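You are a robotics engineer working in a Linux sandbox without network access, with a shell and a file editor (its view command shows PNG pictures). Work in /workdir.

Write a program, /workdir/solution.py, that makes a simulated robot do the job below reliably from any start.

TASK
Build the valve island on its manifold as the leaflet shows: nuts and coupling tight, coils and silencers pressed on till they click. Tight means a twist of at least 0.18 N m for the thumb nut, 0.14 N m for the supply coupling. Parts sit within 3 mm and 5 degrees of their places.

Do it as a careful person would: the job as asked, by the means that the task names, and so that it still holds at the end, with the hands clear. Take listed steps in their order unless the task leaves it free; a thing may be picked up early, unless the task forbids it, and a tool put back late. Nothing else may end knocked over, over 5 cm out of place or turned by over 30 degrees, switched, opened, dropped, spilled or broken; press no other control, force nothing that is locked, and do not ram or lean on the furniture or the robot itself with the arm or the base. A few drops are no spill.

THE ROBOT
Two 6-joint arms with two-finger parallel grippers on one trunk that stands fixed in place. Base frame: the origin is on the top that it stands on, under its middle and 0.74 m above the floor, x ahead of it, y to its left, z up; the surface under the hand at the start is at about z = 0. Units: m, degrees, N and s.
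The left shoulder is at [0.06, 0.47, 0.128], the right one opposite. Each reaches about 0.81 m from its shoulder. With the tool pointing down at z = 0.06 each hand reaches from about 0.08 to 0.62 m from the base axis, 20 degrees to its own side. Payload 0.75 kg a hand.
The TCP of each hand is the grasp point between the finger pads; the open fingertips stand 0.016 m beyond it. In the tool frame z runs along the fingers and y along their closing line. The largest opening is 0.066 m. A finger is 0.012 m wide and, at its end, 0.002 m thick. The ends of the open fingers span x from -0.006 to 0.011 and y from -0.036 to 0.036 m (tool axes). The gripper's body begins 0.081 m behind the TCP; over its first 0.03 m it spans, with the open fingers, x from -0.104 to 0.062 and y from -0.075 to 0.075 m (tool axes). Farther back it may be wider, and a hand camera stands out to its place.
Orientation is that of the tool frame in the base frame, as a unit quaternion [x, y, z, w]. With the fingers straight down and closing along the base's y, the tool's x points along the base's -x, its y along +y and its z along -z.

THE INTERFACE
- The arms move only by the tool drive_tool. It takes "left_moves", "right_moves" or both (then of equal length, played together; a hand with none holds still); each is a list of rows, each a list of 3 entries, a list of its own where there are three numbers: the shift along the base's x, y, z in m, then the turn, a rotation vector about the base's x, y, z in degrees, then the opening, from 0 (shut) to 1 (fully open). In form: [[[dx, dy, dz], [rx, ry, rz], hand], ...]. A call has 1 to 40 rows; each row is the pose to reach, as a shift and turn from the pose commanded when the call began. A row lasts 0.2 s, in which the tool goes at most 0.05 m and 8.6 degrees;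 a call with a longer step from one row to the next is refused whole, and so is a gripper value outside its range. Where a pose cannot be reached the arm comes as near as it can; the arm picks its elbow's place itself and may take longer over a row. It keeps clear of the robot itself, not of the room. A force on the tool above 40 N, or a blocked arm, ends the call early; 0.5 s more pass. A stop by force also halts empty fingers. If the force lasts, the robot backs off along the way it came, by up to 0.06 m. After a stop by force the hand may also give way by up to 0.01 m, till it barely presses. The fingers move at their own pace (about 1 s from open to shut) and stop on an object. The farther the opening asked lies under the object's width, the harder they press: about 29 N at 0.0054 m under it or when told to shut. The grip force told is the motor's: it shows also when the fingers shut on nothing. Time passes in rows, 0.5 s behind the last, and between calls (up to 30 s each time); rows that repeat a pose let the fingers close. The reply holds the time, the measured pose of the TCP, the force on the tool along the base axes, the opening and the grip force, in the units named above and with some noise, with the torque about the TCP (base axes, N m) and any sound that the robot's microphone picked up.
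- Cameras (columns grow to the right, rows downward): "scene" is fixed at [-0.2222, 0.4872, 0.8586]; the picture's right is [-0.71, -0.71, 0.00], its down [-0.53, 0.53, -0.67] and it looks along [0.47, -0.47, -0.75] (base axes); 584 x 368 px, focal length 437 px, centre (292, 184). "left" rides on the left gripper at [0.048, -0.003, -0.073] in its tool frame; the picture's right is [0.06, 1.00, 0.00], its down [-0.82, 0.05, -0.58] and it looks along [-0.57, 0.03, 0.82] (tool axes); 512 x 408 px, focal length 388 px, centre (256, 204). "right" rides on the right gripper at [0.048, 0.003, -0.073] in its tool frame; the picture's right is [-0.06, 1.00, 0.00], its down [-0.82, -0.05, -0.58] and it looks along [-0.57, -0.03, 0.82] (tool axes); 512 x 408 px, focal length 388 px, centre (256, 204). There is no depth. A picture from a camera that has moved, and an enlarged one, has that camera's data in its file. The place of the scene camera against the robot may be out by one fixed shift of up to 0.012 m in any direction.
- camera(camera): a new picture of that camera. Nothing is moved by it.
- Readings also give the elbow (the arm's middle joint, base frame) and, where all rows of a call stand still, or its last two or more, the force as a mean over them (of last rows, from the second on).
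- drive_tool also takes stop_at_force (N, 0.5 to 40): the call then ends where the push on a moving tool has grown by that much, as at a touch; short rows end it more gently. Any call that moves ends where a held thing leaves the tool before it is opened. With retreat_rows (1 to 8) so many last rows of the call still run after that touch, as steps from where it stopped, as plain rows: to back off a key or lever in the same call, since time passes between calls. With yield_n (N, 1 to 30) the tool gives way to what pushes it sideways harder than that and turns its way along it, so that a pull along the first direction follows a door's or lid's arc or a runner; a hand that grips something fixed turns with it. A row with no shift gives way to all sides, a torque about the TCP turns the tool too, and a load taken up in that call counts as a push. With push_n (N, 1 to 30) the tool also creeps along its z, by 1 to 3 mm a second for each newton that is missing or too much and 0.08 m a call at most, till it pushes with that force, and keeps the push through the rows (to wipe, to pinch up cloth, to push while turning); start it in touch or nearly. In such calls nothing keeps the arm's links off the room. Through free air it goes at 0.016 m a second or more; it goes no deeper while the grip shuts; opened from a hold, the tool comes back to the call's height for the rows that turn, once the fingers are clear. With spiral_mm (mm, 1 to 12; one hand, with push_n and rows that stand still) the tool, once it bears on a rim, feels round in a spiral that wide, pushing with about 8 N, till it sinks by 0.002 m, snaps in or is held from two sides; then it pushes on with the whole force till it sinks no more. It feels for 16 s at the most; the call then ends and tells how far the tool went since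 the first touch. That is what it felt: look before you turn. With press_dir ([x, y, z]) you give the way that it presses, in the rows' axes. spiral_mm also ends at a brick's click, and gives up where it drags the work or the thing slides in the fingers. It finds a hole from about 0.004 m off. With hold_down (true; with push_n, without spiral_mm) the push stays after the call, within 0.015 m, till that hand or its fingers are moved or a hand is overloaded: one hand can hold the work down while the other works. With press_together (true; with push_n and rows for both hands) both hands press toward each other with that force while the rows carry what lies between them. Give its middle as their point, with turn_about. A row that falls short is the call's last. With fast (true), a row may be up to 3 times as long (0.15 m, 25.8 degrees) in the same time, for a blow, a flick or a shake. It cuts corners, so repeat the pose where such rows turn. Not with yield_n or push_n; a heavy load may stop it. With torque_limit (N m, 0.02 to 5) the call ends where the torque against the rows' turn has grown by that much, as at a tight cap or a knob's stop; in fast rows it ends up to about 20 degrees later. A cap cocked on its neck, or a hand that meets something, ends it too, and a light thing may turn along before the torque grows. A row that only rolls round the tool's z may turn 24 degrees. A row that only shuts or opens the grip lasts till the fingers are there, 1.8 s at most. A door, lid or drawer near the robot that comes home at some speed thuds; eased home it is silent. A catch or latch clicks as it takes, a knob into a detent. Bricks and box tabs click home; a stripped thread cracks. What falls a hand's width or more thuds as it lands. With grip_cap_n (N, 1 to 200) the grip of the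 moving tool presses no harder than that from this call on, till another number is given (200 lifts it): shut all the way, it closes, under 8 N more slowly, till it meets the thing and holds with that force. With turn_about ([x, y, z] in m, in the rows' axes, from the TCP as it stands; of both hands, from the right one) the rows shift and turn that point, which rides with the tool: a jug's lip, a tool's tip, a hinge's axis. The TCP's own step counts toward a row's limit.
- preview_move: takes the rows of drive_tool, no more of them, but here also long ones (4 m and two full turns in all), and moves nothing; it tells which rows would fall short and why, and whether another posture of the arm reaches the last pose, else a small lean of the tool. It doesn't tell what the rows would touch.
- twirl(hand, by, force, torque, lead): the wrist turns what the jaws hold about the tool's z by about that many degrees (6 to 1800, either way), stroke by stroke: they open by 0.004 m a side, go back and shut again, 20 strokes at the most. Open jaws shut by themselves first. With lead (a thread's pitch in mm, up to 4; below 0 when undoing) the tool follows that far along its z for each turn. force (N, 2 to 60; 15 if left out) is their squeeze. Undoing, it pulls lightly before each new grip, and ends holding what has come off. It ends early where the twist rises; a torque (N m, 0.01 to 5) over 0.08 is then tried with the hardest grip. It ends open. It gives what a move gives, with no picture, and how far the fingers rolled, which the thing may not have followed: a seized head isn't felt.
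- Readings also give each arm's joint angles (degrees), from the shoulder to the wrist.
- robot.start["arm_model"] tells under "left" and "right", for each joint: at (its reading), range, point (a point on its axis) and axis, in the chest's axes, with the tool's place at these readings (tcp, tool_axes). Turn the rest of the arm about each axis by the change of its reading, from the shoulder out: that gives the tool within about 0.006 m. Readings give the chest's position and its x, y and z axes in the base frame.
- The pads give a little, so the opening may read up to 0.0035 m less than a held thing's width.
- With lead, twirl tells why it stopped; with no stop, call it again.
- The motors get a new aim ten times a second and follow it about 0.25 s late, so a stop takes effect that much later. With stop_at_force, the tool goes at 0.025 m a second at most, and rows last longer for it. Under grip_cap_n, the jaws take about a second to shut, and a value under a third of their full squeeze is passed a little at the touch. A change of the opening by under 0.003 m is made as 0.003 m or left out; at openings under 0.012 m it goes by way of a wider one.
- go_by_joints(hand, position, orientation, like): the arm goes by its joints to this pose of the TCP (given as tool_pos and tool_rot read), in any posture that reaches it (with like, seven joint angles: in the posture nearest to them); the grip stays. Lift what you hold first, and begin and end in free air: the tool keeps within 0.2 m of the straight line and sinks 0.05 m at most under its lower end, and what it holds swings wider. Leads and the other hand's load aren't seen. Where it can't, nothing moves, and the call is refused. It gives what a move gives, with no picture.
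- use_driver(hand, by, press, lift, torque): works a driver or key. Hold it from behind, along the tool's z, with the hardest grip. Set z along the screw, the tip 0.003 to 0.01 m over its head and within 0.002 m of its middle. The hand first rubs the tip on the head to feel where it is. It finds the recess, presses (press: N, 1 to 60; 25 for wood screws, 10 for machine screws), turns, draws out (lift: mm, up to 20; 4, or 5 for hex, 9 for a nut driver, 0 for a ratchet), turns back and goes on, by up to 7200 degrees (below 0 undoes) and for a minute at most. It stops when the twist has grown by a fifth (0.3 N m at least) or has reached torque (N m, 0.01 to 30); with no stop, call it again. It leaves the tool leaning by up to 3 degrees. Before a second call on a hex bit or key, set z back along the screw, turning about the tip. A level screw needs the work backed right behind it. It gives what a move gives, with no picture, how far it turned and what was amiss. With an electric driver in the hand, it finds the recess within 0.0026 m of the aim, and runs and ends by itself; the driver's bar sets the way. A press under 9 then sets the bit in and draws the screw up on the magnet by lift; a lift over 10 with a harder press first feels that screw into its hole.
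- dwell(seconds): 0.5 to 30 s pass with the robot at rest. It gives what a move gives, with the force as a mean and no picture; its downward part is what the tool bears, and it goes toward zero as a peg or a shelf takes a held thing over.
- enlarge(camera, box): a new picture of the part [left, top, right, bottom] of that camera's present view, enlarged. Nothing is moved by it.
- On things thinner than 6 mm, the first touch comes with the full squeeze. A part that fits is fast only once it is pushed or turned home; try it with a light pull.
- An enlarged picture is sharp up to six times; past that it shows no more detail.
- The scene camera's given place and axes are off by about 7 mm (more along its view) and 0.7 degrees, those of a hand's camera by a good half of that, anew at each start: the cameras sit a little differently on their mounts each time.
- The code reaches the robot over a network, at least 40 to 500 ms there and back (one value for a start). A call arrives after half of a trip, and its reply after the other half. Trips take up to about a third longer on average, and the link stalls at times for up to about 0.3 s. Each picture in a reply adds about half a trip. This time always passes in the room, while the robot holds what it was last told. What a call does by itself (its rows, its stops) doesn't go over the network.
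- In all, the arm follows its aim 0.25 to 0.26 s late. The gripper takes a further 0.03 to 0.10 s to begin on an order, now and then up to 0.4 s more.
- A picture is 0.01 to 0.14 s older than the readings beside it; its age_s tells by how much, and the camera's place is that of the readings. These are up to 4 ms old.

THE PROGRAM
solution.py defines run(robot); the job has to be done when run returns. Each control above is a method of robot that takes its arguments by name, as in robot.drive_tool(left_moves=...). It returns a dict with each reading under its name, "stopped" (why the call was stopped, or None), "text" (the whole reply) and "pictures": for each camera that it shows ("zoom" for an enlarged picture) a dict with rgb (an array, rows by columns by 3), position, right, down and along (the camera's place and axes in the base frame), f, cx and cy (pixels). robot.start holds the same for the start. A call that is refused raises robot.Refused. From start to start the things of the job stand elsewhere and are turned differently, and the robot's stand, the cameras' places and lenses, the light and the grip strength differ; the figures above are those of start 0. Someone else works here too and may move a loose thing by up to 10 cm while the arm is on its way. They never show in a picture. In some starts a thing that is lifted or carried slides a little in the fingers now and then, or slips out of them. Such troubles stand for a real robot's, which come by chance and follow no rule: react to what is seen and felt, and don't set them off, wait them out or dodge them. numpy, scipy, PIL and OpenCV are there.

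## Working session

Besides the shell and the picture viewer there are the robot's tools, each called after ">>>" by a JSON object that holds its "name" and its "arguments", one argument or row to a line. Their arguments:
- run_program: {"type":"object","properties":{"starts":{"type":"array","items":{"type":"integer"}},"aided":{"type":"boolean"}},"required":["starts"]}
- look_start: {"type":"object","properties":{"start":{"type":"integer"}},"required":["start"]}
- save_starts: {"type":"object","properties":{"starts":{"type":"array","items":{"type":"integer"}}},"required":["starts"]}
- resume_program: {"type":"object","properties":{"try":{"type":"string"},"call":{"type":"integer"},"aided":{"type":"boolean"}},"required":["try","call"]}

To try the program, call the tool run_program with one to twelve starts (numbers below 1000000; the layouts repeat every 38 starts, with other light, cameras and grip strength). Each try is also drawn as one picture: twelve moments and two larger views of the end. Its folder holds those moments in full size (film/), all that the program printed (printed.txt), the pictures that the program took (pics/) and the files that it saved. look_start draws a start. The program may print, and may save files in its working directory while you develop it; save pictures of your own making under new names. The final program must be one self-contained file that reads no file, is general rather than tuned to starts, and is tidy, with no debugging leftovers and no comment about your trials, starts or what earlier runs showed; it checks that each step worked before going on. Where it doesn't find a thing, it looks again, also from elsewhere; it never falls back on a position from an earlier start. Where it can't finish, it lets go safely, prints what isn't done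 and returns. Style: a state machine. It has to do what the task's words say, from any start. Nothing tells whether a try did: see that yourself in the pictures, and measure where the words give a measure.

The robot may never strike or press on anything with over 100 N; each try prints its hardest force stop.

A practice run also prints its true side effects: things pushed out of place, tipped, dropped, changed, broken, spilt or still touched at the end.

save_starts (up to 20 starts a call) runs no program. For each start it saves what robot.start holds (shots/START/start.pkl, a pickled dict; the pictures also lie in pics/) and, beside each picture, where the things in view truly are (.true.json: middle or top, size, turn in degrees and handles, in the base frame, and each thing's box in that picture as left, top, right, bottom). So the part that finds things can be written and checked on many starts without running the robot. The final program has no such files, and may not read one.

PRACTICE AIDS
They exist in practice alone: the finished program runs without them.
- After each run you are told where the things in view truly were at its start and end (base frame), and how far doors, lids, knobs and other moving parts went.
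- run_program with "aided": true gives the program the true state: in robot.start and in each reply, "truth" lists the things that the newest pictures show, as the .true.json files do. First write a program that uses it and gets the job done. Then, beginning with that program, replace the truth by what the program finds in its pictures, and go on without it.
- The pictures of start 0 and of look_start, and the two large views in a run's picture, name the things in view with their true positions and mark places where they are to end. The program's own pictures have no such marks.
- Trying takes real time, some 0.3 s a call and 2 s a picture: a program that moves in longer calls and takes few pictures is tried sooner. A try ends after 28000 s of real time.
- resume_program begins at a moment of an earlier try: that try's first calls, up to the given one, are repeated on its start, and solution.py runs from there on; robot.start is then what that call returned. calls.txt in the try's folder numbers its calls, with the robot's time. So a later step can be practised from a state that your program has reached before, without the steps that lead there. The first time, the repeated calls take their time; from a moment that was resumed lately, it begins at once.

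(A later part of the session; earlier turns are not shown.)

```bash
cd /workdir; cat src/j_plan.py src/k_scene.py src/l_look.py src/m_moves.py
```

```text
# ---------------------------------------------------------------------------------------------
# Planning: what an arm can reach without touching anything, and by which way.
# ---------------------------------------------------------------------------------------------

TRAVEL_HEIGHT = 130.0
SPARE_REACH = 14.0


class Relief:
    """The height of whatever stands on each square millimetre of the table."""

    CORNER = np.array([-200, -800])

    def __init__(self, things):
        self.height = np.full((1100, 1600), -100, np.float32)
        self.grown = {}
        for shape, T, *_ in things:
            for normals, offsets, _, _, corners in shape.hulls:
                corners, n = apply(T, corners)[:, :2] - self.CORNER, normals @ T[:3, :3].T
                low, high = (np.clip(v, 0, self.height.shape).astype(int) for v in (corners.min(0), corners.max(0) + 2))
                x, y = (np.arange(a, b) + c for a, b, c in zip(low, high, self.CORNER))
                room = offsets + n @ T[:3, 3] - x[:, None, None] * n[:, 0] - y[:, None] * n[:, 1]
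                level = room / np.where(np.abs(n[:, 2]) < 1e-6, 1e-6, n[:, 2])
                top, bottom = level[..., n[:, 2] > -1e-6].min(-1), level[..., n[:, 2] <= -1e-6].max(-1)
                patch = self.height[low[0]:high[0], low[1]:high[1]]
                np.maximum(patch, np.where(top >= bottom, top, -100), out=patch)

    def touches(self, points, margin):
        """For arrays of points (..., point, 3): whether any comes within the margin of a thing."""
        if margin not in self.grown:
            form = cv2.MORPH_ELLIPSE if margin < 10 else cv2.MORPH_RECT
            self.grown[margin] = cv2.dilate(self.height, cv2.getStructuringElement(form, (2 * margin + 1,) * 2)) + margin
        cell = np.clip(np.round(points[..., :2] - self.CORNER), 0, np.subtract(self.height.shape, 1)).astype(int)
        return (points[..., 2] < self.grown[margin][cell[..., 0], cell[..., 1]]).any(-1)


def strain(arm, tools):
    """How hard these poses of the tool are on the arm: 0 if easy, infinite if out of its reach."""
    q = arm.joints_for(tools)
    room = np.minimum(q - arm.chain.range[:, 0], arm.chain.range[:, 1] - q).min(-1)
    spare = arm.chain.spare_reach(tools)
    return np.where((room > 5) & (spare > SPARE_REACH), 2 * ramp(spare, 70, SPARE_REACH) ** 2 + ramp(room, 22, 5), np.inf)


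def forearm_points(arm, tools):
    elbow, wrist = arm.chain.links(arm.chain.inverse(tools))[:2]
    return elbow[..., None, :] + (wrist - elbow)[..., None, :] * np.linspace(0, 1, 12)[:, None]


def crowding(arm, tools, opening, relief, margins=(1, 3, 5)):
    """How near the hand comes to things at these poses: 0 if clear, infinite if it touches."""
    tips, wrist = apply(tools, fingers(round(opening)).probes), apply(tools, WRIST.probes)
    lowest = wrist[..., 2].min(-1)
    touches = (relief.touches(tips, margins[0]) | relief.touches(wrist, 7) | (tips[..., 2].min(-1) < 1) | (lowest < 9)
               | relief.touches(forearm_points(arm, tools), 45))
    tight = sum(0.7 * relief.touches(tips, margin) for margin in margins[1:]) + 1.0 * relief.touches(wrist, 16) + ramp(lowest, 20, 9)
    return np.where(touches, np.inf, tight)


def grip_costs(arm, kind, poses, relief, play, care=1):
    """For each pose of a part and each grip: the cost of being there, the fingers open by `play`."""
    tools = poses[:, None] @ kind.grips
    tilt = np.degrees(np.arccos(np.clip(-tools[..., 2, 2], -1, 1)))
    cost = np.where((tilt < 53) & (np.abs(tools[..., 2, 1]) < 0.3), tilt / 30 + 4 * np.abs(tools[..., 2, 1]) + kind.grip_costs, np.inf)
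    open_ = np.isfinite(cost)
    cost[open_] += care * np.maximum(strain(arm, tools[open_]), strain(arm, shift(z=20) @ tools[open_]))
    for width in np.unique(kind.widths):
        open_ = np.argwhere(np.isfinite(cost) & (kind.widths == width))
        for first in range(0, len(open_), 500):
            some = tuple(open_[first:first + 500].T)
            cost[some] += crowding(arm, tools[some], min(width + play, OPEN), relief)
    return cost


def vantages(arm, point, distance, relief, near, slants=(35, 22, 48), azimuths=range(0, 360, 15)):
    """Poses of the tool, the best first, from which its camera looks at a point; `near` is a
    posture to keep close to."""
    cameras = np.array([pose(point) @ spin(Z, azimuth) @ spin(X, 180 + slant) @ shift(z=-distance) @ spin(Z, roll)
                        for slant in slants for azimuth in azimuths for roll in (0, -30, 30, -60, 60)])
    tools = cameras @ inv(arm.mount)
    cost = strain(arm, tools) + np.abs(arm.joints_for(tools) - near) @ [1, 1, 1, 1, 1, 0.5] / 100
    cost += np.abs(np.degrees(np.arccos(-cameras[:, 2, 2])) - slants[0]) / 20
    open_ = np.isfinite(cost)
    cost[open_] += crowding(arm, tools[open_], OPEN, relief, (9, 16))
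    ends = point + np.c_[circle(14, 6), np.zeros(6)]
    for end in ends:
        line = end + (cameras[:, None, :3, 3] - end) * np.linspace(0.15, 1, 50)[:, None]
        cost += 0.5 * relief.touches(line, 1)
    order = np.argsort(cost)
    return tools[order[np.isfinite(cost[order])]]


def drawn_in(arm, T, radius=np.inf):
    """The pose, moved level toward the shoulder till it is within easy reach and this radius."""
    T = T.copy()
    for _ in range(40):
        out = (T[:3, 3] - arm.chain.tool * T[:3, 2] - arm.chain.shoulder) * [1, 1, 0]
        if arm.chain.spare_reach(T) > SPARE_REACH + 6 and norm(out) < radius:
            break
        T[:3, 3] -= 8 * unit(out)
    return T


def route(arm, goal, relief, load=np.zeros((0, 3))):
    """A path of joint angles to a pose that clears everything, or None. `load`: the points of what
    the hand holds, in the tool's frame."""
    points = np.vstack([fingers(round(max(arm.width, arm.opening))).probes, load])

    def raised(T, height, radius=np.inf):
        return drawn_in(arm, shift(z=max(0, height - apply(T, np.vstack([points, WRIST.probes]))[:, 2].min())) @ T, radius)

    def clear(q0, q1, margins):
        tools = arm.tool_at(arm.path(q0, q1, 8, 2))
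        return not np.any(relief.touches(apply(tools, points), margins[0]) | relief.touches(apply(tools, WRIST.probes), margins[1])
                          | relief.touches(forearm_points(arm, tools), 45) | np.isinf(strain(arm, tools[3:-3])).any())

    def ways():
        first, last = arm.q, arm.joints_for(goal)
        if norm(goal[:3, 3] - arm.tool[:3, 3]) < 120:
            yield [first, first, last, last]
        for height, radius in ((TRAVEL_HEIGHT, np.inf), (TRAVEL_HEIGHT, 420), (TRAVEL_HEIGHT, 320), (300, 420)):
            stops = [raised(T, height, r) for T, r in ((arm.tool, np.inf), (arm.tool, radius), (goal, radius), (goal, np.inf))]
            up, inward, outward, down = np.clip(arm.joints_for(np.array(stops)), *(arm.chain.range + [9, -9]).T)
            for turning in ([], [np.r_[inward[:3], outward[3:]]], [np.r_[outward[:3], inward[3:]]]):
                yield [first, up, inward, *turning, outward, down, last]

    for margins in ((16, 16), (5, 7), (1, 3)):
        for way in ways():
            legs = [(k, a, b) for k, (a, b) in enumerate(zip(way, way[1:])) if not np.abs(b - a).max() < 0.01]
            # The first leg leads straight up and away, and the last one straight down.
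            if not np.isnan(way).any() and all(k == 0 or clear(a, b, (1, 3) if k == len(way) - 2 else margins) for k, a, b in legs):
                return np.vstack([arm.q] + [arm.path(a, b)[1:] for _, a, b in legs] + [way[-1]] * (not legs))
    return None


# ---------------------------------------------------------------------------------------------
# What is known of the table: the seats on the manifold in the leaflet's order, and the parts.
# ---------------------------------------------------------------------------------------------

class Trouble(Exception):
    """A step did not go as it should."""


class Seat:
    """A part's place on the manifold; what it slides onto stands `entry` above that place."""

    def __init__(self, name, kind, place, height, entry):
        self.name, self.kind, self.entry = name, kind, entry
        self.local = shift(*place, DECK + height)
        self.filled = self.done = False

    def poses(self, manifold):
        return np.array([manifold @ self.local @ spin(Z, angle) for angle in range(0, 360, 15 if self.kind.round else self.kind.period)])


def leaflet_steps():
    order = [SILVER, RED, BLANK, SILVER]
    seats = [Seat(f"{kind.name} on station {k + 1}", kind, STATIONS[k], 0, 8) for k, kind in enumerate(order)]
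    seats.append(Seat("clamp bar", BAR, (0, STUDS[0][1]), STEP, STUD_TOP - STEP))
    seats += [Seat(f"thumb nut {k + 1}", NUT, place, STEP + BAR_HEIGHT, STUD_TOP - STEP - BAR_HEIGHT) for k, place in enumerate(STUDS)]
    seats += [Seat(f"coil on station {k + 1}", COIL, (STATIONS[k][0], STEM_Y), HEAD, STEM_TOP - HEAD)
              for k, kind in enumerate(order) if kind is not BLANK]
    seats += [Seat(f"silencer {k + 1}", SILENCER, place, 0, 10) for k, place in enumerate(EXHAUSTS)]
    return seats + [Seat("supply coupling", COUPLING, SUPPLY, 0, 9.3)]


class Part:
    """A loose part, with the evidence that it is of this kind and lies so."""

    def __init__(self, evidence, kind, T):
        self.evidence, self.kind, self.T = evidence, kind, T

    @property
    def place(self):
        return apply(self.T, self.kind.shape.middle)[:2]


class Scene:
    def __init__(self, arms):
        self.arms = arms
        self.calibration = Calibration(arms)
        self.leaflet = None
        self.seats = leaflet_steps()
        self.loose = []

    @property
    def manifold(self):
        return self.calibration.manifold

    def fitted(self, but=None):
        return [(seat.kind.shape, self.manifold @ seat.local) for seat in self.seats if seat.filled and seat is not but]

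    def island(self):
        """The manifold with what is fitted on it, as one shape."""
        return joined([(MANIFOLD, np.eye(4))] + [(seat.kind.shape, seat.local) for seat in self.seats if seat.filled])

    def fixtures(self, but=None):
        return robot_stands(self.arms) + [(MANIFOLD, self.manifold), (LEAFLET, self.leaflet)] + self.fitted(but)

    def things(self, but=None):
        return self.fixtures(but) + [(part.kind.shape, part.T) for part in self.loose if part is not but]

    def relief(self, but=None):
        return Relief(self.things(but))

    def blockers(self, view):
        return [own_fingers(view)] + [(shape, T, 1.5) for shape, T in [(MANIFOLD, self.manifold)] + self.fitted()]

    def colours(self, view):
        return Colours(view, covered(view, self.fixtures(), 4))

    def missing(self, kind):
        needed = sum(seat.kind is kind and not seat.filled for seat in self.seats)
        return needed - sum(part.kind is kind for part in self.loose)


def settled(kind, T):
    """The pose, laid flat on the table in the nearest way that the part can lie."""
    rest = max(kind.rests, key=lambda rest: rest[2, :3] @ T[2, :3])
    turn = T[:3, :3] @ rest[:3, :3].T
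    angle = np.degrees(np.arctan2(turn[1, 0] - turn[0, 1], turn[0, 0] + turn[1, 1]))
    return place_on_table(*apply(T, kind.shape.middle)[:2], angle) @ rest


# ---------------------------------------------------------------------------------------------
# Looking round: the survey of the table, and close looks.
# ---------------------------------------------------------------------------------------------

# The camera's distance from the shoulder, its bearing toward the middle, the tool's angle from upright.
SURVEY = [(260, -10, 147), (400, 0, 140), (250, 25, 147), (400, 25, 135), (400, 48, 128), (420, 65, 140), (400, 80, 147), (250, 70, 147)]


def overlook(arm, radius, bearing, tilt, height=420):
    T = spin(Z, arm.chain.hand * bearing) @ spin(Y, tilt) @ spin(Z, arm.chain.hand * 168)
    camera = arm.chain.shoulder * [1, 1, 0] + apply(spin(Z, arm.chain.hand * bearing), [radius, 0, height])
    return pose(camera - T[:3, :3] @ arm.mount[:3, 3], T[:3, :3])


class Eyes:
    def __init__(self, scene):
        self.scene = scene
        self.busy = None

    def travel(self, arm, goals, relief=None, load=np.zeros((0, 3))):
        """Takes the arm to the first of the goals to which there is a clear way."""
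        if self.busy not in (None, arm):
            self.park()
        self.busy = arm
        relief = relief or self.scene.relief()
        for goal in goals[:12]:
            path = route(arm, goal, relief, load)
            if path is not None:
                stop = arm.follow(path)
                if stop:
                    raise Trouble(f"the {arm.name} arm was stopped: {stop}")
                return
        raise Trouble(f"no clear way for the {arm.name} arm")

    def park(self):
        if self.busy:
            self.travel(self.busy, [overlook(self.busy, *SURVEY[0])])
            self.busy = None

    def look_at(self, arm, point, distance, near=None, **options):
        relief = self.scene.relief()
        arm.drift, arm.opening = np.eye(4), OPEN
        self.travel(arm, vantages(arm, point, distance, relief, arm.q if near is None else near, **options), relief)
        return arm.look()

    def survey(self):
        arms, views = self.scene.arms, []
        for arm in arms:
            arm.go(drawn_in(arm, shift(z=45) @ arm.tool, 380))
        arms[1].go(overlook(arms[1], *SURVEY[0]))
        for arm in arms:
            for stop in SURVEY:
                arm.go(overlook(arm, *stop))
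                views.append(arm.look())
            arm.go(overlook(arm, *SURVEY[0]))
        return views

    def find_manifold(self, views):
        calibration, arms = self.scene.calibration, self.scene.arms
        for arm in arms:
            calibration.sight_fingers(arm, [view for view in views if view.arm is arm])
        refresh(views)

        def shown(view, T):
            return Contour(MANIFOLD, T, view, [own_fingers(view)]).weight.sum()

        middle = shift((PLATE[0] + PLATE[1]) / 2)
        guess = guess_manifold(views, robot_stands(arms))
        best = [view for arm in arms for view in sorted((v for v in views if v.arm is arm), key=lambda v: -shown(v, guess))[:2]]
        ways = [[seek_manifold(view, [guess @ middle @ spin(Z, end + angle) @ inv(middle) for angle in range(-12, 13, 3)],
                               [own_fingers(view)], 70) for view in best] for end in (0, 180)]
        fits = max(ways, key=lambda fits: sum(f.amount for f in fits))
        for view, found in zip(best, fits):
            if found.quality > 0.6:
                calibration.sight_manifold(view, found)
        T = max(fits, key=lambda f: f.amount).T
        calibration.manifold = place_on_table(*T[:2, 3], heading(T))
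        calibration.solve()
        refresh(views)
        calibration.sightings = []
        for view in views:
            if shown(view, calibration.manifold) > 50:
                self.sight_manifold(view, 16)
        calibration.solve()
        refresh(views)

    def sight_manifold(self, view, span):
        found = seek_manifold(view, [self.scene.manifold], [own_fingers(view)], span)
        note('sighting', view.arm.name, found.quality, found.amount, twist_of(inv(self.scene.manifold) @ found.T))
        if found.quality > 0.6:
            self.scene.calibration.sight_manifold(view, found)

    def find_leaflet(self, views):
        guess = guess_leaflet(views, robot_stands(self.scene.arms) + [(MANIFOLD, self.scene.manifold)])
        T = fit(LEAFLET, guess, views, belief([10, 10, 1, 0.1, 0.1, 3]), (), (12, 8, 5)).T
        self.scene.leaflet = place_on_table(*T[:2, 3], heading(T))

    def calibrate_close(self, views):
        for arm in self.scene.arms[::-1]:
            ends = apply(self.scene.manifold, [(x, 0, DECK) for x in (-98, 70)])
            point = min(ends, key=lambda end: norm(end - arm.chain.shoulder))
            for azimuth in (0, 90, 180, 270):
                try:
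                    view = self.look_at(arm, point, 190, azimuths=range(azimuth - 30, azimuth + 31, 15))
                except Trouble as trouble:
                    note(trouble)
                    continue
                self.sight_manifold(view, 10)
                self.scene.calibration.solve()
        refresh(views)

    def take_stock(self, views):
        scene = self.scene
        colours = [scene.colours(view) for view in views]
        bar = guess_bar(colours)
        scene.loose = [Part(100, BAR, bar)]
        for c in colours:
            c.hidden |= cover(c.view, BAR.shape, bar, 7)
        doubtful = []
        for place in odd_places(colours)[:24]:
            best = sorted(colours, key=lambda c: -c.share_seen(place) - norm(c.view.camera[:2, 3] - place) / 4000)[:2]
            best = [c for c in best if c.share_seen(place) > 0.5]
            if best and all(norm(part.place - place) > 20 for part in scene.loose[1:]):
                first, second = recognise(place, best, scene.blockers)[:2]
                part = Part(first[0], first[1], settled(*first[1:]))
                note('stock', place, [(k.name, round(s)) for s, k, _ in (first, second)])
                if first[0] > 45 and first[0] > 1.6 * second[0]:
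                    scene.loose.append(part)
                else:
                    doubtful.append(part)
        while doubtful and any(scene.missing(kind) > 0 for kind in SMALL_KINDS):
            part = max(doubtful, key=lambda part: part.evidence * (1 if scene.missing(part.kind) > 0 else 0.4))
            doubtful.remove(part)
            if any(norm(other.place - part.place) < 20 for other in scene.loose[1:]):
                continue
            arm = min(scene.arms, key=lambda arm: norm(arm.chain.shoulder[:2] - part.place) - 100 * (arm is self.busy))
            try:
                view = self.look_at(arm, np.r_[part.place, 12], 200)
            except Trouble as trouble:
                note(trouble)
                continue
            found = recognise(part.place, [scene.colours(view)], scene.blockers)
            note('close', part.place, [(k.name, round(s)) for s, k, _ in found[:3]])
            keep('close', place=part.place, camera=view.camera)
            score, kind, T = found[0]
            if score > 25 and scene.missing(kind) > 0:
                scene.loose.append(Part(score, kind, settled(kind, T)))

    def check_part(self, arm, part, near):
        """Looks at a loose part from close by; tells whether it is there, and notes how it lies."""
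        scene = self.scene
        point = np.r_[part.place, 12]
        view = self.look_at(arm, point, 260 if part.kind is BAR else 160, near)
        colours = scene.colours(view)
        found = recognise(part.place, [colours], scene.blockers, [BAR] if part.kind is BAR else SMALL_KINDS, 14)
        score, kind, T = found[0]
        close = fit(kind.shape, T, [view], on_table(T, lift=1.5), scene.blockers(view), (2.5, 1.2, 0.6))
        flat = settled(kind, close.T)
        lift = (apply(close.T, kind.shape.middle) - apply(flat, kind.shape.middle))[2]
        note('check', part.kind.name, [(k.name, round(s)) for s, k, _ in found[:3]], close.quality, lift, twist_of(inv(part.T) @ flat))
        keep('check', kind=kind.name, T=close.T, camera=view.camera)
        if kind is not part.kind or score < 20:
            return False
        part.T = flat
        return True


# ---------------------------------------------------------------------------------------------
# Choosing the next move: straight to the seat, or by way of the table, to change arm or grip.
# ---------------------------------------------------------------------------------------------

PICK_PLAY, SEAT_PLAY, TURN_PLAY = 14, 4, 7
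RELAY_COST = 3.0


class Move:
    """Take `part` with this arm and grip to the pose `goal`, which is on the table if `relay`."""

    def __init__(self, cost, part, arm, grip, goal, relay):
        self.cost, self.part, self.arm, self.grip, self.goal, self.relay = cost, part, arm, grip, goal, relay


def free_spots(arms, relief, radius):
    """Roomy places on the table: some that both arms reach, and some for each arm alone."""
    room = cv2.distanceTransform((relief.height < 0).astype(np.uint8), cv2.DIST_L2, 3)
    cells = grid(10).reshape(-1, 2)
    room = room[tuple((cells - Relief.CORNER).astype(int).T)]
    reach = np.array([np.linalg.norm(cells - arm.chain.shoulder[:2], axis=1) for arm in arms])
    spots = []
    for count, merit in [(9, np.minimum(room, 60) - np.maximum(reach.max(0) - 520, 0) / 2)] + [
            (3, np.minimum(room, 130) - np.abs(own - 400) / 3 - np.abs(cells[:, 1]) / 8) for own in reach]:
        merit = np.where((room > radius + 8) & (cells[:, 0] > 40), merit, -np.inf)
        for _ in range(count):
            best = np.argmax(merit)
            if np.isfinite(merit[best]):
                spots.append(cells[best])
                merit[np.linalg.norm(cells - cells[best], axis=1) < 30] = -np.inf
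    return spots


def choose_move(scene, seat, part):
    arms, kind, relief = scene.arms, part.kind, scene.relief(but=part)
    goals = seat.poses(scene.manifold)
    at_seat = np.array([grip_costs(arm, kind, goals, relief, SEAT_PLAY, care=3) for arm in arms])
    tilt = np.degrees(np.arccos(np.clip(-kind.grips[:, 2, 2], -1, 1)))
    at_seat[..., tilt > kind.seating_tilt + 1] = np.inf
    pick = np.array([grip_costs(arm, kind, part.T[None], relief, PICK_PLAY)[0] for arm in arms])
    finish = onward = at_seat.min(1)
    if (pick + finish).min() > RELAY_COST:
        stops = np.array([place_on_table(*spot, angle) @ rest for spot in free_spots(arms, relief, kind.shape.radius)
                          for angle in range(0, 360, 30) for rest in kind.rests])
        at_stop = np.array([grip_costs(arm, kind, stops, relief, PICK_PLAY) for arm in arms])
        for _ in range(3):
            via = at_stop + (at_stop + onward[:, None]).min((0, 2))[:, None] + RELAY_COST
            onward = np.minimum(finish, via.min(1))
    a, grip = np.unravel_index(np.argmin(pick + onward), pick.shape)
    relay = onward[a, grip] < finish[a, grip]
    goal = stops[np.argmin(via[a, :, grip])] if relay else goals[np.argmin(at_seat[a, :, grip])]
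    return Move(pick[a, grip] + onward[a, grip], part, arms[a], grip, goal, relay)
```

```bash
cd /workdir; cat src/n_hand.py dev/e14.py dev/aid.py dev/shim.py dev/e11.py
```

```text
# ---------------------------------------------------------------------------------------------
# Handling a part: picking it up, setting it down, and sliding it onto its seat.
# ---------------------------------------------------------------------------------------------

class Handling:
    """One move of one part. `held` is the part's pose in the tool's frame."""

    def __init__(self, eyes, move):
        self.eyes, self.scene, self.arm, self.part, self.goal = eyes, eyes.scene, move.arm, move.part, move.goal
        self.kind = move.part.kind
        self.held = self.taken = inv(self.kind.grips[move.grip])
        self.width = self.kind.widths[move.grip]

    @property
    def part_pose(self):
        return self.arm.tool @ self.held

    def tool_for(self, T):
        return T @ inv(self.held)

    def error(self):
        return twist_of(inv(self.goal) @ self.part_pose)

    def lift(self, height, step=20):
        T = shift(z=height) @ self.arm.tool
        return self.arm.go(drawn_in(self.arm, T) if height > 25 else T, step)

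    def approach(self):
        """Hovers over the part and looks at it once more; tells whether it still lies there."""
        arm, part, shape = self.arm, self.part, self.kind.shape
        grasp = self.tool_for(part.T)
        arm.opening = min(self.width + PICK_PLAY, OPEN)
        rise = apply(part.T, shape.corners)[:, 2].max() + 12 - apply(grasp, fingers(round(arm.opening)).corners)[:, 2].min()
        self.eyes.travel(arm, [drawn_in(arm, shift(z=rise) @ grasp)])
        view = arm.look()
        blockers = self.scene.blockers(view)
        start, score = evidence(shape, part.T, self.scene.colours(view), blockers, 8, 1)
        rough = fit(shape, part.T, [view], on_table(part.T, 5, 1.5), blockers, (2.5, 1.2), start)
        close = arm.enlarge(view, apply(rough.T, shape.corners))
        found = fit(shape, rough.T, [close], on_table(rough.T, 5, 2), blockers, (1.5, 0.7, 0.4))
        flat = settled(self.kind, found.T)
        lift = (apply(found.T, shape.middle) - apply(flat, shape.middle))[2]
        note('hover', self.kind.name, score, rough.quality, found.quality, lift, twist_of(inv(part.T) @ flat))
        keep('hover', kind=self.kind.name, T=found.T, before=part.T, camera=close.camera, mount=arm.mount, width=arm.width)
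        if score < 15 or rough.quality < 0.35:
            return False
        arm.drift = shift(z=-lift) @ arm.drift
        part.T = flat
        return True

    def pick(self):
        arm, part = self.arm, self.part
        grasp = self.tool_for(part.T)
        for _ in range(3):
            stop = arm.go(grasp, 10)
            note('at grasp', twist_of(inv(grasp) @ arm.tool), stop)
            if np.abs(twist_of(inv(grasp) @ arm.tool)[:3]).max() < 1.6:
                break
        seen = inv(arm.tool) @ part.T
        arm.grip(0)
        note('gripped', arm.width, self.width, arm.reply[arm.name + '_gripper_force'], twist_of(inv(grasp) @ arm.tool))
        self.scene.loose.remove(part)
        self.held = self.taken = shift(*(seen - self.held)[:3, 3] * [1, 0, 1]) @ self.held
        stop = self.lift(20)
        note('lifted', arm.width, stop)

    def carry(self, height):
        load = apply(self.held, self.kind.shape.probes)
        self.eyes.travel(self.arm, [drawn_in(self.arm, self.tool_for(shift(z=height) @ self.goal))], load=load)

    def measure_held(self, view, reaches):
        """The part is most likely where it was taken; a clearly better fit shows that it has slid."""
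        tool, shape = self.arm.tool, self.kind.shape
        A = adjoint(shift(z=-8) @ self.taken)
        blockers = [own_fingers(view, 0.8)]
        firm = fit(shape, tool @ self.taken, [view], A.T @ belief([1, 0.4, 1, 0.5, 0.5, 0.5]) @ A, blockers, reaches, tool @ self.held)
        slid = fit(shape, tool @ self.taken, [view], A.T @ belief([4, 0.5, 4, 1, 5, 1]) @ A, blockers, (5, 3) + reaches, tool @ self.held)
        found = slid if slid.amount > 1.15 * firm.amount else firm
        keep('held', kind=self.kind.name, T=found.T, before=tool @ self.taken, camera=view.camera, mount=self.arm.mount, width=self.arm.width)
        note('held', firm.quality, slid.quality, found.amount, twist_of(inv(self.taken) @ inv(tool) @ firm.T), twist_of(inv(self.taken) @ inv(tool) @ slid.T))
        self.held = inv(tool) @ found.T
        if found is slid:
            self.taken = self.held

    def measure_island(self, view, reaches=(4, 2.5, 1.2, 0.6)):
        arm, manifold = self.arm, self.scene.manifold
        blockers = [own_fingers(view), (self.kind.shape, self.part_pose, 1.5)]
        found = fit(self.scene.island(), manifold, [view], as_seen(view, manifold, 2, 0.7), blockers, reaches)
        keep('island', T=found.T, camera=view.camera, filled=[s.filled for s in self.scene.seats])
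        change = manifold @ inv(found.T)
        note('island', found.quality, found.amount, twist_of(inv(self.goal) @ change @ self.goal))
        arm.drift = change @ arm.drift
        view.camera = change @ view.camera

    def look_over(self, closely):
        view = self.arm.look()
        self.measure_held(view, (2.5, 1.2, 0.6))
        self.measure_island(view)
        if closely:
            points = apply(self.part_pose, self.kind.shape.corners)
            self.measure_held(self.arm.enlarge(view, points, 1.1), (1.2, 0.6, 0.35))
            keep('island', T=self.scene.manifold)
        note('error', self.error())

    def align(self, seat):
        arm, height = self.arm, seat.entry + 5
        arm.go(self.tool_for(shift(z=height) @ self.goal), 8)
        self.look_over(True)
        if norm(self.error()[:2]) > 3:
            arm.go(self.tool_for(shift(z=height) @ self.goal), 8)
        if abs(self.error()[2] - height) > 2:
            arm.dip(self.error()[2] - height)
        note('error', self.error())
        for _ in range(12):
            error = self.error()
            turn = 0 if self.kind.round else error[5]
            if np.hypot(norm(error[:2]), turn * RAD * self.kind.shape.radius) < 0.8:
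                break
            arm.nudge(self.held[:3, 3], self.goal[:3, 3], -turn)
            note('nudged', self.error())

    def engage(self, seat):
        stop = self.arm.dip(self.error()[2] - seat.entry + 6, free=False, hold=2)
        note('dipped', self.error(), self.arm.force, stop)

    def sink(self, to):
        arm = self.arm
        stop = arm.go(shift(z=to - self.error()[2]) @ arm.tool, 4, free=False, hold=2)
        note('sunk', to, self.error(), arm.force, stop, arm.reply.get('heard'))

    def push(self, force, posture=None):
        stop = self.arm.push(force, posture)
        note('pushed', force, self.error(), self.arm.force, stop, self.arm.reply.get('heard'))

    def plan_strokes(self):
        """Turns the goal so that the wrist begins its longest free stroke there."""
        arm = self.arm
        rolls = np.arange(-166, 167, 4)
        q = np.tile(arm.joints_for(self.tool_for(self.goal)), (len(rolls), 1))
        q[:, 5] = arm.chain.hand * rolls
        tools = arm.tool_at(q)
        free = np.isfinite(crowding(arm, tools, self.width + TURN_PLAY, self.scene.relief()))
        edges = np.flatnonzero(np.diff(np.r_[0, free, 0])).reshape(-1, 2)
        first, last = rolls[max(edges, key=np.ptp) - [0, 1]]
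        self.stroke = min((last - first) // 60 * 60, 300)
        begin = np.argmin(np.abs(rolls - (first + last - self.stroke) / 2))
        self.goal = self.goal @ spin(Z, heading(inv(self.goal) @ tools[begin] @ self.held))
        note('strokes', first, last, self.stroke)

    def release(self):
        arm = self.arm
        arm.grip(self.width + SEAT_PLAY)
        note('released', arm.width, self.error())
        self.lift(25, 8)
        self.lift(30)

    def set_down(self):
        arm = self.arm
        self.carry(30)
        self.measure_held(arm.look(), (2.5, 1.2, 0.6))
        arm.go(self.tool_for(shift(z=6) @ self.goal), 10)
        self.sink(-5)
        self.part.T = settled(self.kind, self.part_pose)
        self.release()
        self.scene.loose.append(self.part)

def screw(h,seat):
    arm=h.arm; aim=arm.tool
    h.push(4)
    def hold(force):
        posture=arm.joints_for(aim); posture[5]=arm.q[5]
        arm.push(force,posture,2)
    begin=arm.q[5]
    for k in range(45):
        q0=arm.q[5]; z0=arm.tool[2,3]
        stop=arm.roll(h.stroke,torque_limit=0.12)
        turned=(arm.q[5]-q0)*arm.chain.hand
        note('stroke',turned,h.error()[:5],arm.twist,arm.force,arm.width,stop,arm.reply.get('heard')); truth_note(seat.kind)
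        aim=shift(z=max(arm.tool[2,3]-z0,-3))@aim
        hold(0.5)
        if stop: break
        if arm.width<15: return
        arm.grip(h.width+TURN_PLAY); arm.roll((begin-arm.q[5])*arm.chain.hand); arm.grip(0)
        if k<2: note('regrip',h.error()[:5],arm.width)
    for lead in (1,1.5,2,2,2,2,2,2,2.5,2.5,2.5,3,3,3):
        arm.play([np.r_[(arm.q+arm.lag)[:5],arm.q[5]+arm.chain.hand*lead]]*3)
        note('tighten',lead,arm.q[5],arm.lag[5],'%.2f'%arm.twist+'x',arm.reply.get('heard'),arm.reply['stopped']); truth_note(seat.kind)
    hold(0.5)

def run(robot):
    scene,eyes=begin(robot)
    for seat in scene.seats:
        for attempt in range(5):
            if seat.filled: break
            move=min((choose_move(scene,seat,p) for p in scene.loose if p.kind is seat.kind),key=lambda m:m.cost)
            if not np.isfinite(move.cost): note('NO MOVE',seat.name); break
            aided_check(eyes,move)
            move=choose_move(scene,seat,move.part)
            note('MOVE',seat.name,move.arm.name,move.grip,move.cost,move.relay,move.goal[:3,3])
            if not np.isfinite(move.cost): break
            h=Handling(eyes,move); arm=move.arm
            if not h.approach():
                note('NOT THERE'); truth_note(seat.kind,0)
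                ps=[true_part(t) for t in LOG[0]._log[-1]['r'].get('truth',[]) if NAMES.get(t['name'],t['name'])==seat.kind.name and t['centre'][2]<0.04]
                if ps: move.part.T=min(ps,key=lambda p:norm(p.place-move.part.place)).T
                continue
            h.pick()
            if arm.width<10: note('EMPTY'); return
            if move.relay: h.set_down(); truth_note(seat.kind,0); snapshot(eyes,'relayed'); continue
            if seat.kind.fixing=='screw': h.plan_strokes()
            h.carry(seat.entry+22); h.look_over(False)
            for k in range(4):
                h.align(seat); snapshot(eyes,'aligned'); h.engage(seat)
                if seat.kind.fixing=='screw': break
                h.sink(max(seat.entry-12,-3))
                if seat.kind is BAR: h.look_over(False)
                if h.error()[2]<seat.entry-5.5 and (seat.kind is not BAR or abs(h.error()[4])<2.5): break
                note('MISSED'); truth_note(seat.kind); h.sink(seat.entry+8); arm.lag[:]=0
            if seat.kind.fixing=='screw': screw(h,seat)
            else:
                if seat.entry>10: h.sink(-3)
                if seat.kind.fixing=='snap':
                    posture=arm.q.copy()
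                    for f in (6,12,18,24,30):
                        h.push(f,posture)
                        if 'heard' in arm.reply: break
                else: h.push(8)
                h.push(0.5)
            h.release()
            seat.filled=True
            arm.grip(OPEN); arm.look(); truth_note(seat.kind)
            snapshot(eyes,'placed')

NAMES={'silver air valve':'silver valve','red air valve':'red valve','solenoid coil':'coil','exhaust silencer':'silencer'}
def true_part(t):
    k=_KINDS[NAMES.get(t['name'],t['name'])]; c=np.array(t['centre'])*1000
    rest=k.rests[0]
    if k in (COUPLING,SILENCER) and t['tilt']<20: rest=k.rests[-1]
    return Part(100,k,shift(c[0],c[1])@spin(Z,t['yaw']+(270 if k is COUPLING else 0))@rest)
def true_stock(scene):
    out=[]
    for e in LOG[0]._log:
        for t in e['r'].get('truth',[]):
            if t['name']!='leaflet':
                p=true_part(t)
                if all(norm(p.place-o.place)>10 for o in out): out.append(p)
    scene.loose=out
def truth_note(kind,high=0.045):
    for t in LOG[0]._log[-1]['r'].get('truth',[]):
        if NAMES.get(t['name'],t['name'])==kind.name and t['centre'][2]>high and min(norm(np.array(t['centre'][:2])-LOG[0]._last[h][:2]) for h in LOG[0]._last)<0.06+(high==0): note('   TRUE',t['name'],np.array(t['centre'])*1000,t['yaw'],t['tilt'])
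def aided_check(eyes,move):
    part=move.part
    if not eyes.check_part(move.arm,part,move.arm.joints_for(part.T@part.kind.grips[move.grip])):
        ps=[true_part(t) for t in LOG[0]._log[-1]['r'].get('truth',[]) if NAMES.get(t['name'],t['name'])==part.kind.name and t['centre'][2]<0.04]
        note('CHECK FAILED',[p.place for p in ps])
        if ps:
            p=min(ps,key=lambda p:norm(p.place-part.place)); part.T=p.T
    truth_note(part.kind,0)
def begin(robot):
    if SNAP:
        scene,busy=restore(robot,SNAP); eyes=Eyes(scene); eyes.busy=busy
        return scene,eyes
    scene=Scene([Arm(robot,h) for h in('left','right')]); eyes=Eyes(scene)
    views=eyes.survey(); eyes.find_manifold(views); eyes.find_leaflet(views)
    true_stock(scene)
    eyes.calibrate_close(views)
    note([a.offset for a in scene.arms],twist_of(scene.manifold),len(scene.loose))
    snapshot(eyes,'stock')
    return scene,eyes


import pickle, time, traceback
class LogRobot:
    def __init__(s,robot):
        s._r=robot; s.Refused=robot.Refused; s.start=robot.start; s._log=[]; s._last={}; s._rec('start',{},robot.start,0); s._notes=open('notes.txt','w')
    def _rec(s,name,kw,r,dt):
        e={k:v for k,v in r.items() if k!='pictures'}
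        e['pictures']={c:{k:v for k,v in p.items() if k!='rgb'} for c,p in r.get('pictures',{}).items()}
        s._last.update({h:np.array(r[h+'_tool_pos']) for h in('left','right') if h+'_tool_pos' in r})
        s._log.append(dict(name=name,kw=kw,r=e,dt=dt,extra=[]))
    def __getattr__(s,name):
        f=getattr(s._r,name)
        def call(**kw):
            t=time.time(); r=f(**kw); s._rec(name,kw,r,time.time()-t); return r
        return call
    def _save(s):
        pickle.dump(s._log,open('log.pkl','wb')); s._notes.flush()
LOG=[None]
def _fmt(x):
    if isinstance(x,(float,np.floating)): return '%.2f'%x
    if isinstance(x,(list,tuple)): return '('+' '.join(_fmt(y) for y in x)+')'
    if isinstance(x,np.ndarray): return '['+' '.join(_fmt(y) for y in x)+']'
    return str(x)
def note(*a):
    print(len(LOG[0]._log)-1+BASE[0],*[_fmt(x) for x in a],file=LOG[0]._notes)
def keep(tag,**d): LOG[0]._log[-1]['extra'].append((tag,d))
BASE=[0]
_KINDS={k.name:k for k in SMALL_KINDS+[BAR]}
def snapshot(eyes,tag=''):
    sc=eyes.scene; cal=sc.calibration
    d=dict(call=len(LOG[0]._log)-1+BASE[0],busy=eyes.busy and eyes.busy.name,manifold=cal.manifold,leaflet=sc.leaflet,
      arms={a.name:{k:v for k,v in vars(a).items() if k not in('robot','chain','reply')} for a in sc.arms},
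      chains={a.name:vars(a.chain) for a in sc.arms},
      fs={a.name:v for a,v in cal.finger_sightings.items()},sight=[(s[0].name,)+s[1:] for s in cal.sightings],
      seats=[{k:v for k,v in vars(s).items() if k!='kind'} for s in sc.seats],
      loose=[dict(vars(p),kind=p.kind.name) for p in sc.loose])
    pickle.dump(d,open('snap_%d.pkl'%d['call'],'wb')); note('SNAP',tag); LOG[0]._save()
def restore(robot,d):
    arms=[]
    for n,v in d['arms'].items():
        a=Arm.__new__(Arm); vars(a).update(v); a.robot=robot; a.chain=Chain.__new__(Chain); vars(a.chain).update(d['chains'][n]); a.chain.range[4,0]=10; arms.append(a)
    A={a.name:a for a in arms}; sc=Scene(arms); cal=sc.calibration
    cal.manifold=d['manifold']; sc.leaflet=d['leaflet']; cal.finger_sightings={A[n]:v for n,v in d['fs'].items()}; cal.sightings=[(A[s[0]],)+s[1:] for s in d['sight']]
    for s,v in zip(sc.seats,d['seats']): vars(s).update({k:x for k,x in v.items() if k not in('local','entry','name')})
    for v in d['loose']:
        p=Part(v['evidence'],_KINDS[v['kind']],v['T']); vars(p).update({k:x for k,x in v.items() if k!='kind'}); sc.loose.append(p)
    BASE[0]=d['call']
    if LOG[0]: LOG[0]._log[0]['base']=d['call']
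    return sc,A.get(d['busy'])
_run=run
def run(robot):
    LOG[0]=r=LogRobot(robot)
    try: _run(r)
    except Exception:
        print(traceback.format_exc()[-1200:])
    finally: r._save()


def run(robot):
    scene=Scene([Arm(robot,h) for h in('left','right')]); eyes=Eyes(scene)
    views=eyes.survey(); eyes.find_manifold(views); eyes.find_leaflet(views)
    note([a.offset for a in scene.arms],twist_of(scene.manifold))
    eyes.calibrate_close(views)
    note([a.offset for a in scene.arms],twist_of(scene.manifold))
    eyes.take_stock(views)
    note('missing',[(k.name,scene.missing(k)) for k in SMALL_KINDS if scene.missing(k)])
    snapshot(eyes,'stock')
    for part in sorted(scene.loose,key=lambda p:-p.place[1]):
        R=scene.relief(part)
        cs=[grip_costs(a,part.kind,part.T[None],R,14)[0] for a in scene.arms]
        k=int(np.argmin([c.min() for c in cs])); a=scene.arms[k]
        try: eyes.check_part(a,part,a.joints_for(part.T@part.kind.grips[np.argmin(cs[k])]) if np.isfinite(cs[k].min()) else a.q)
        except Trouble as t: note(t)
    snapshot(eyes,'checked')
```

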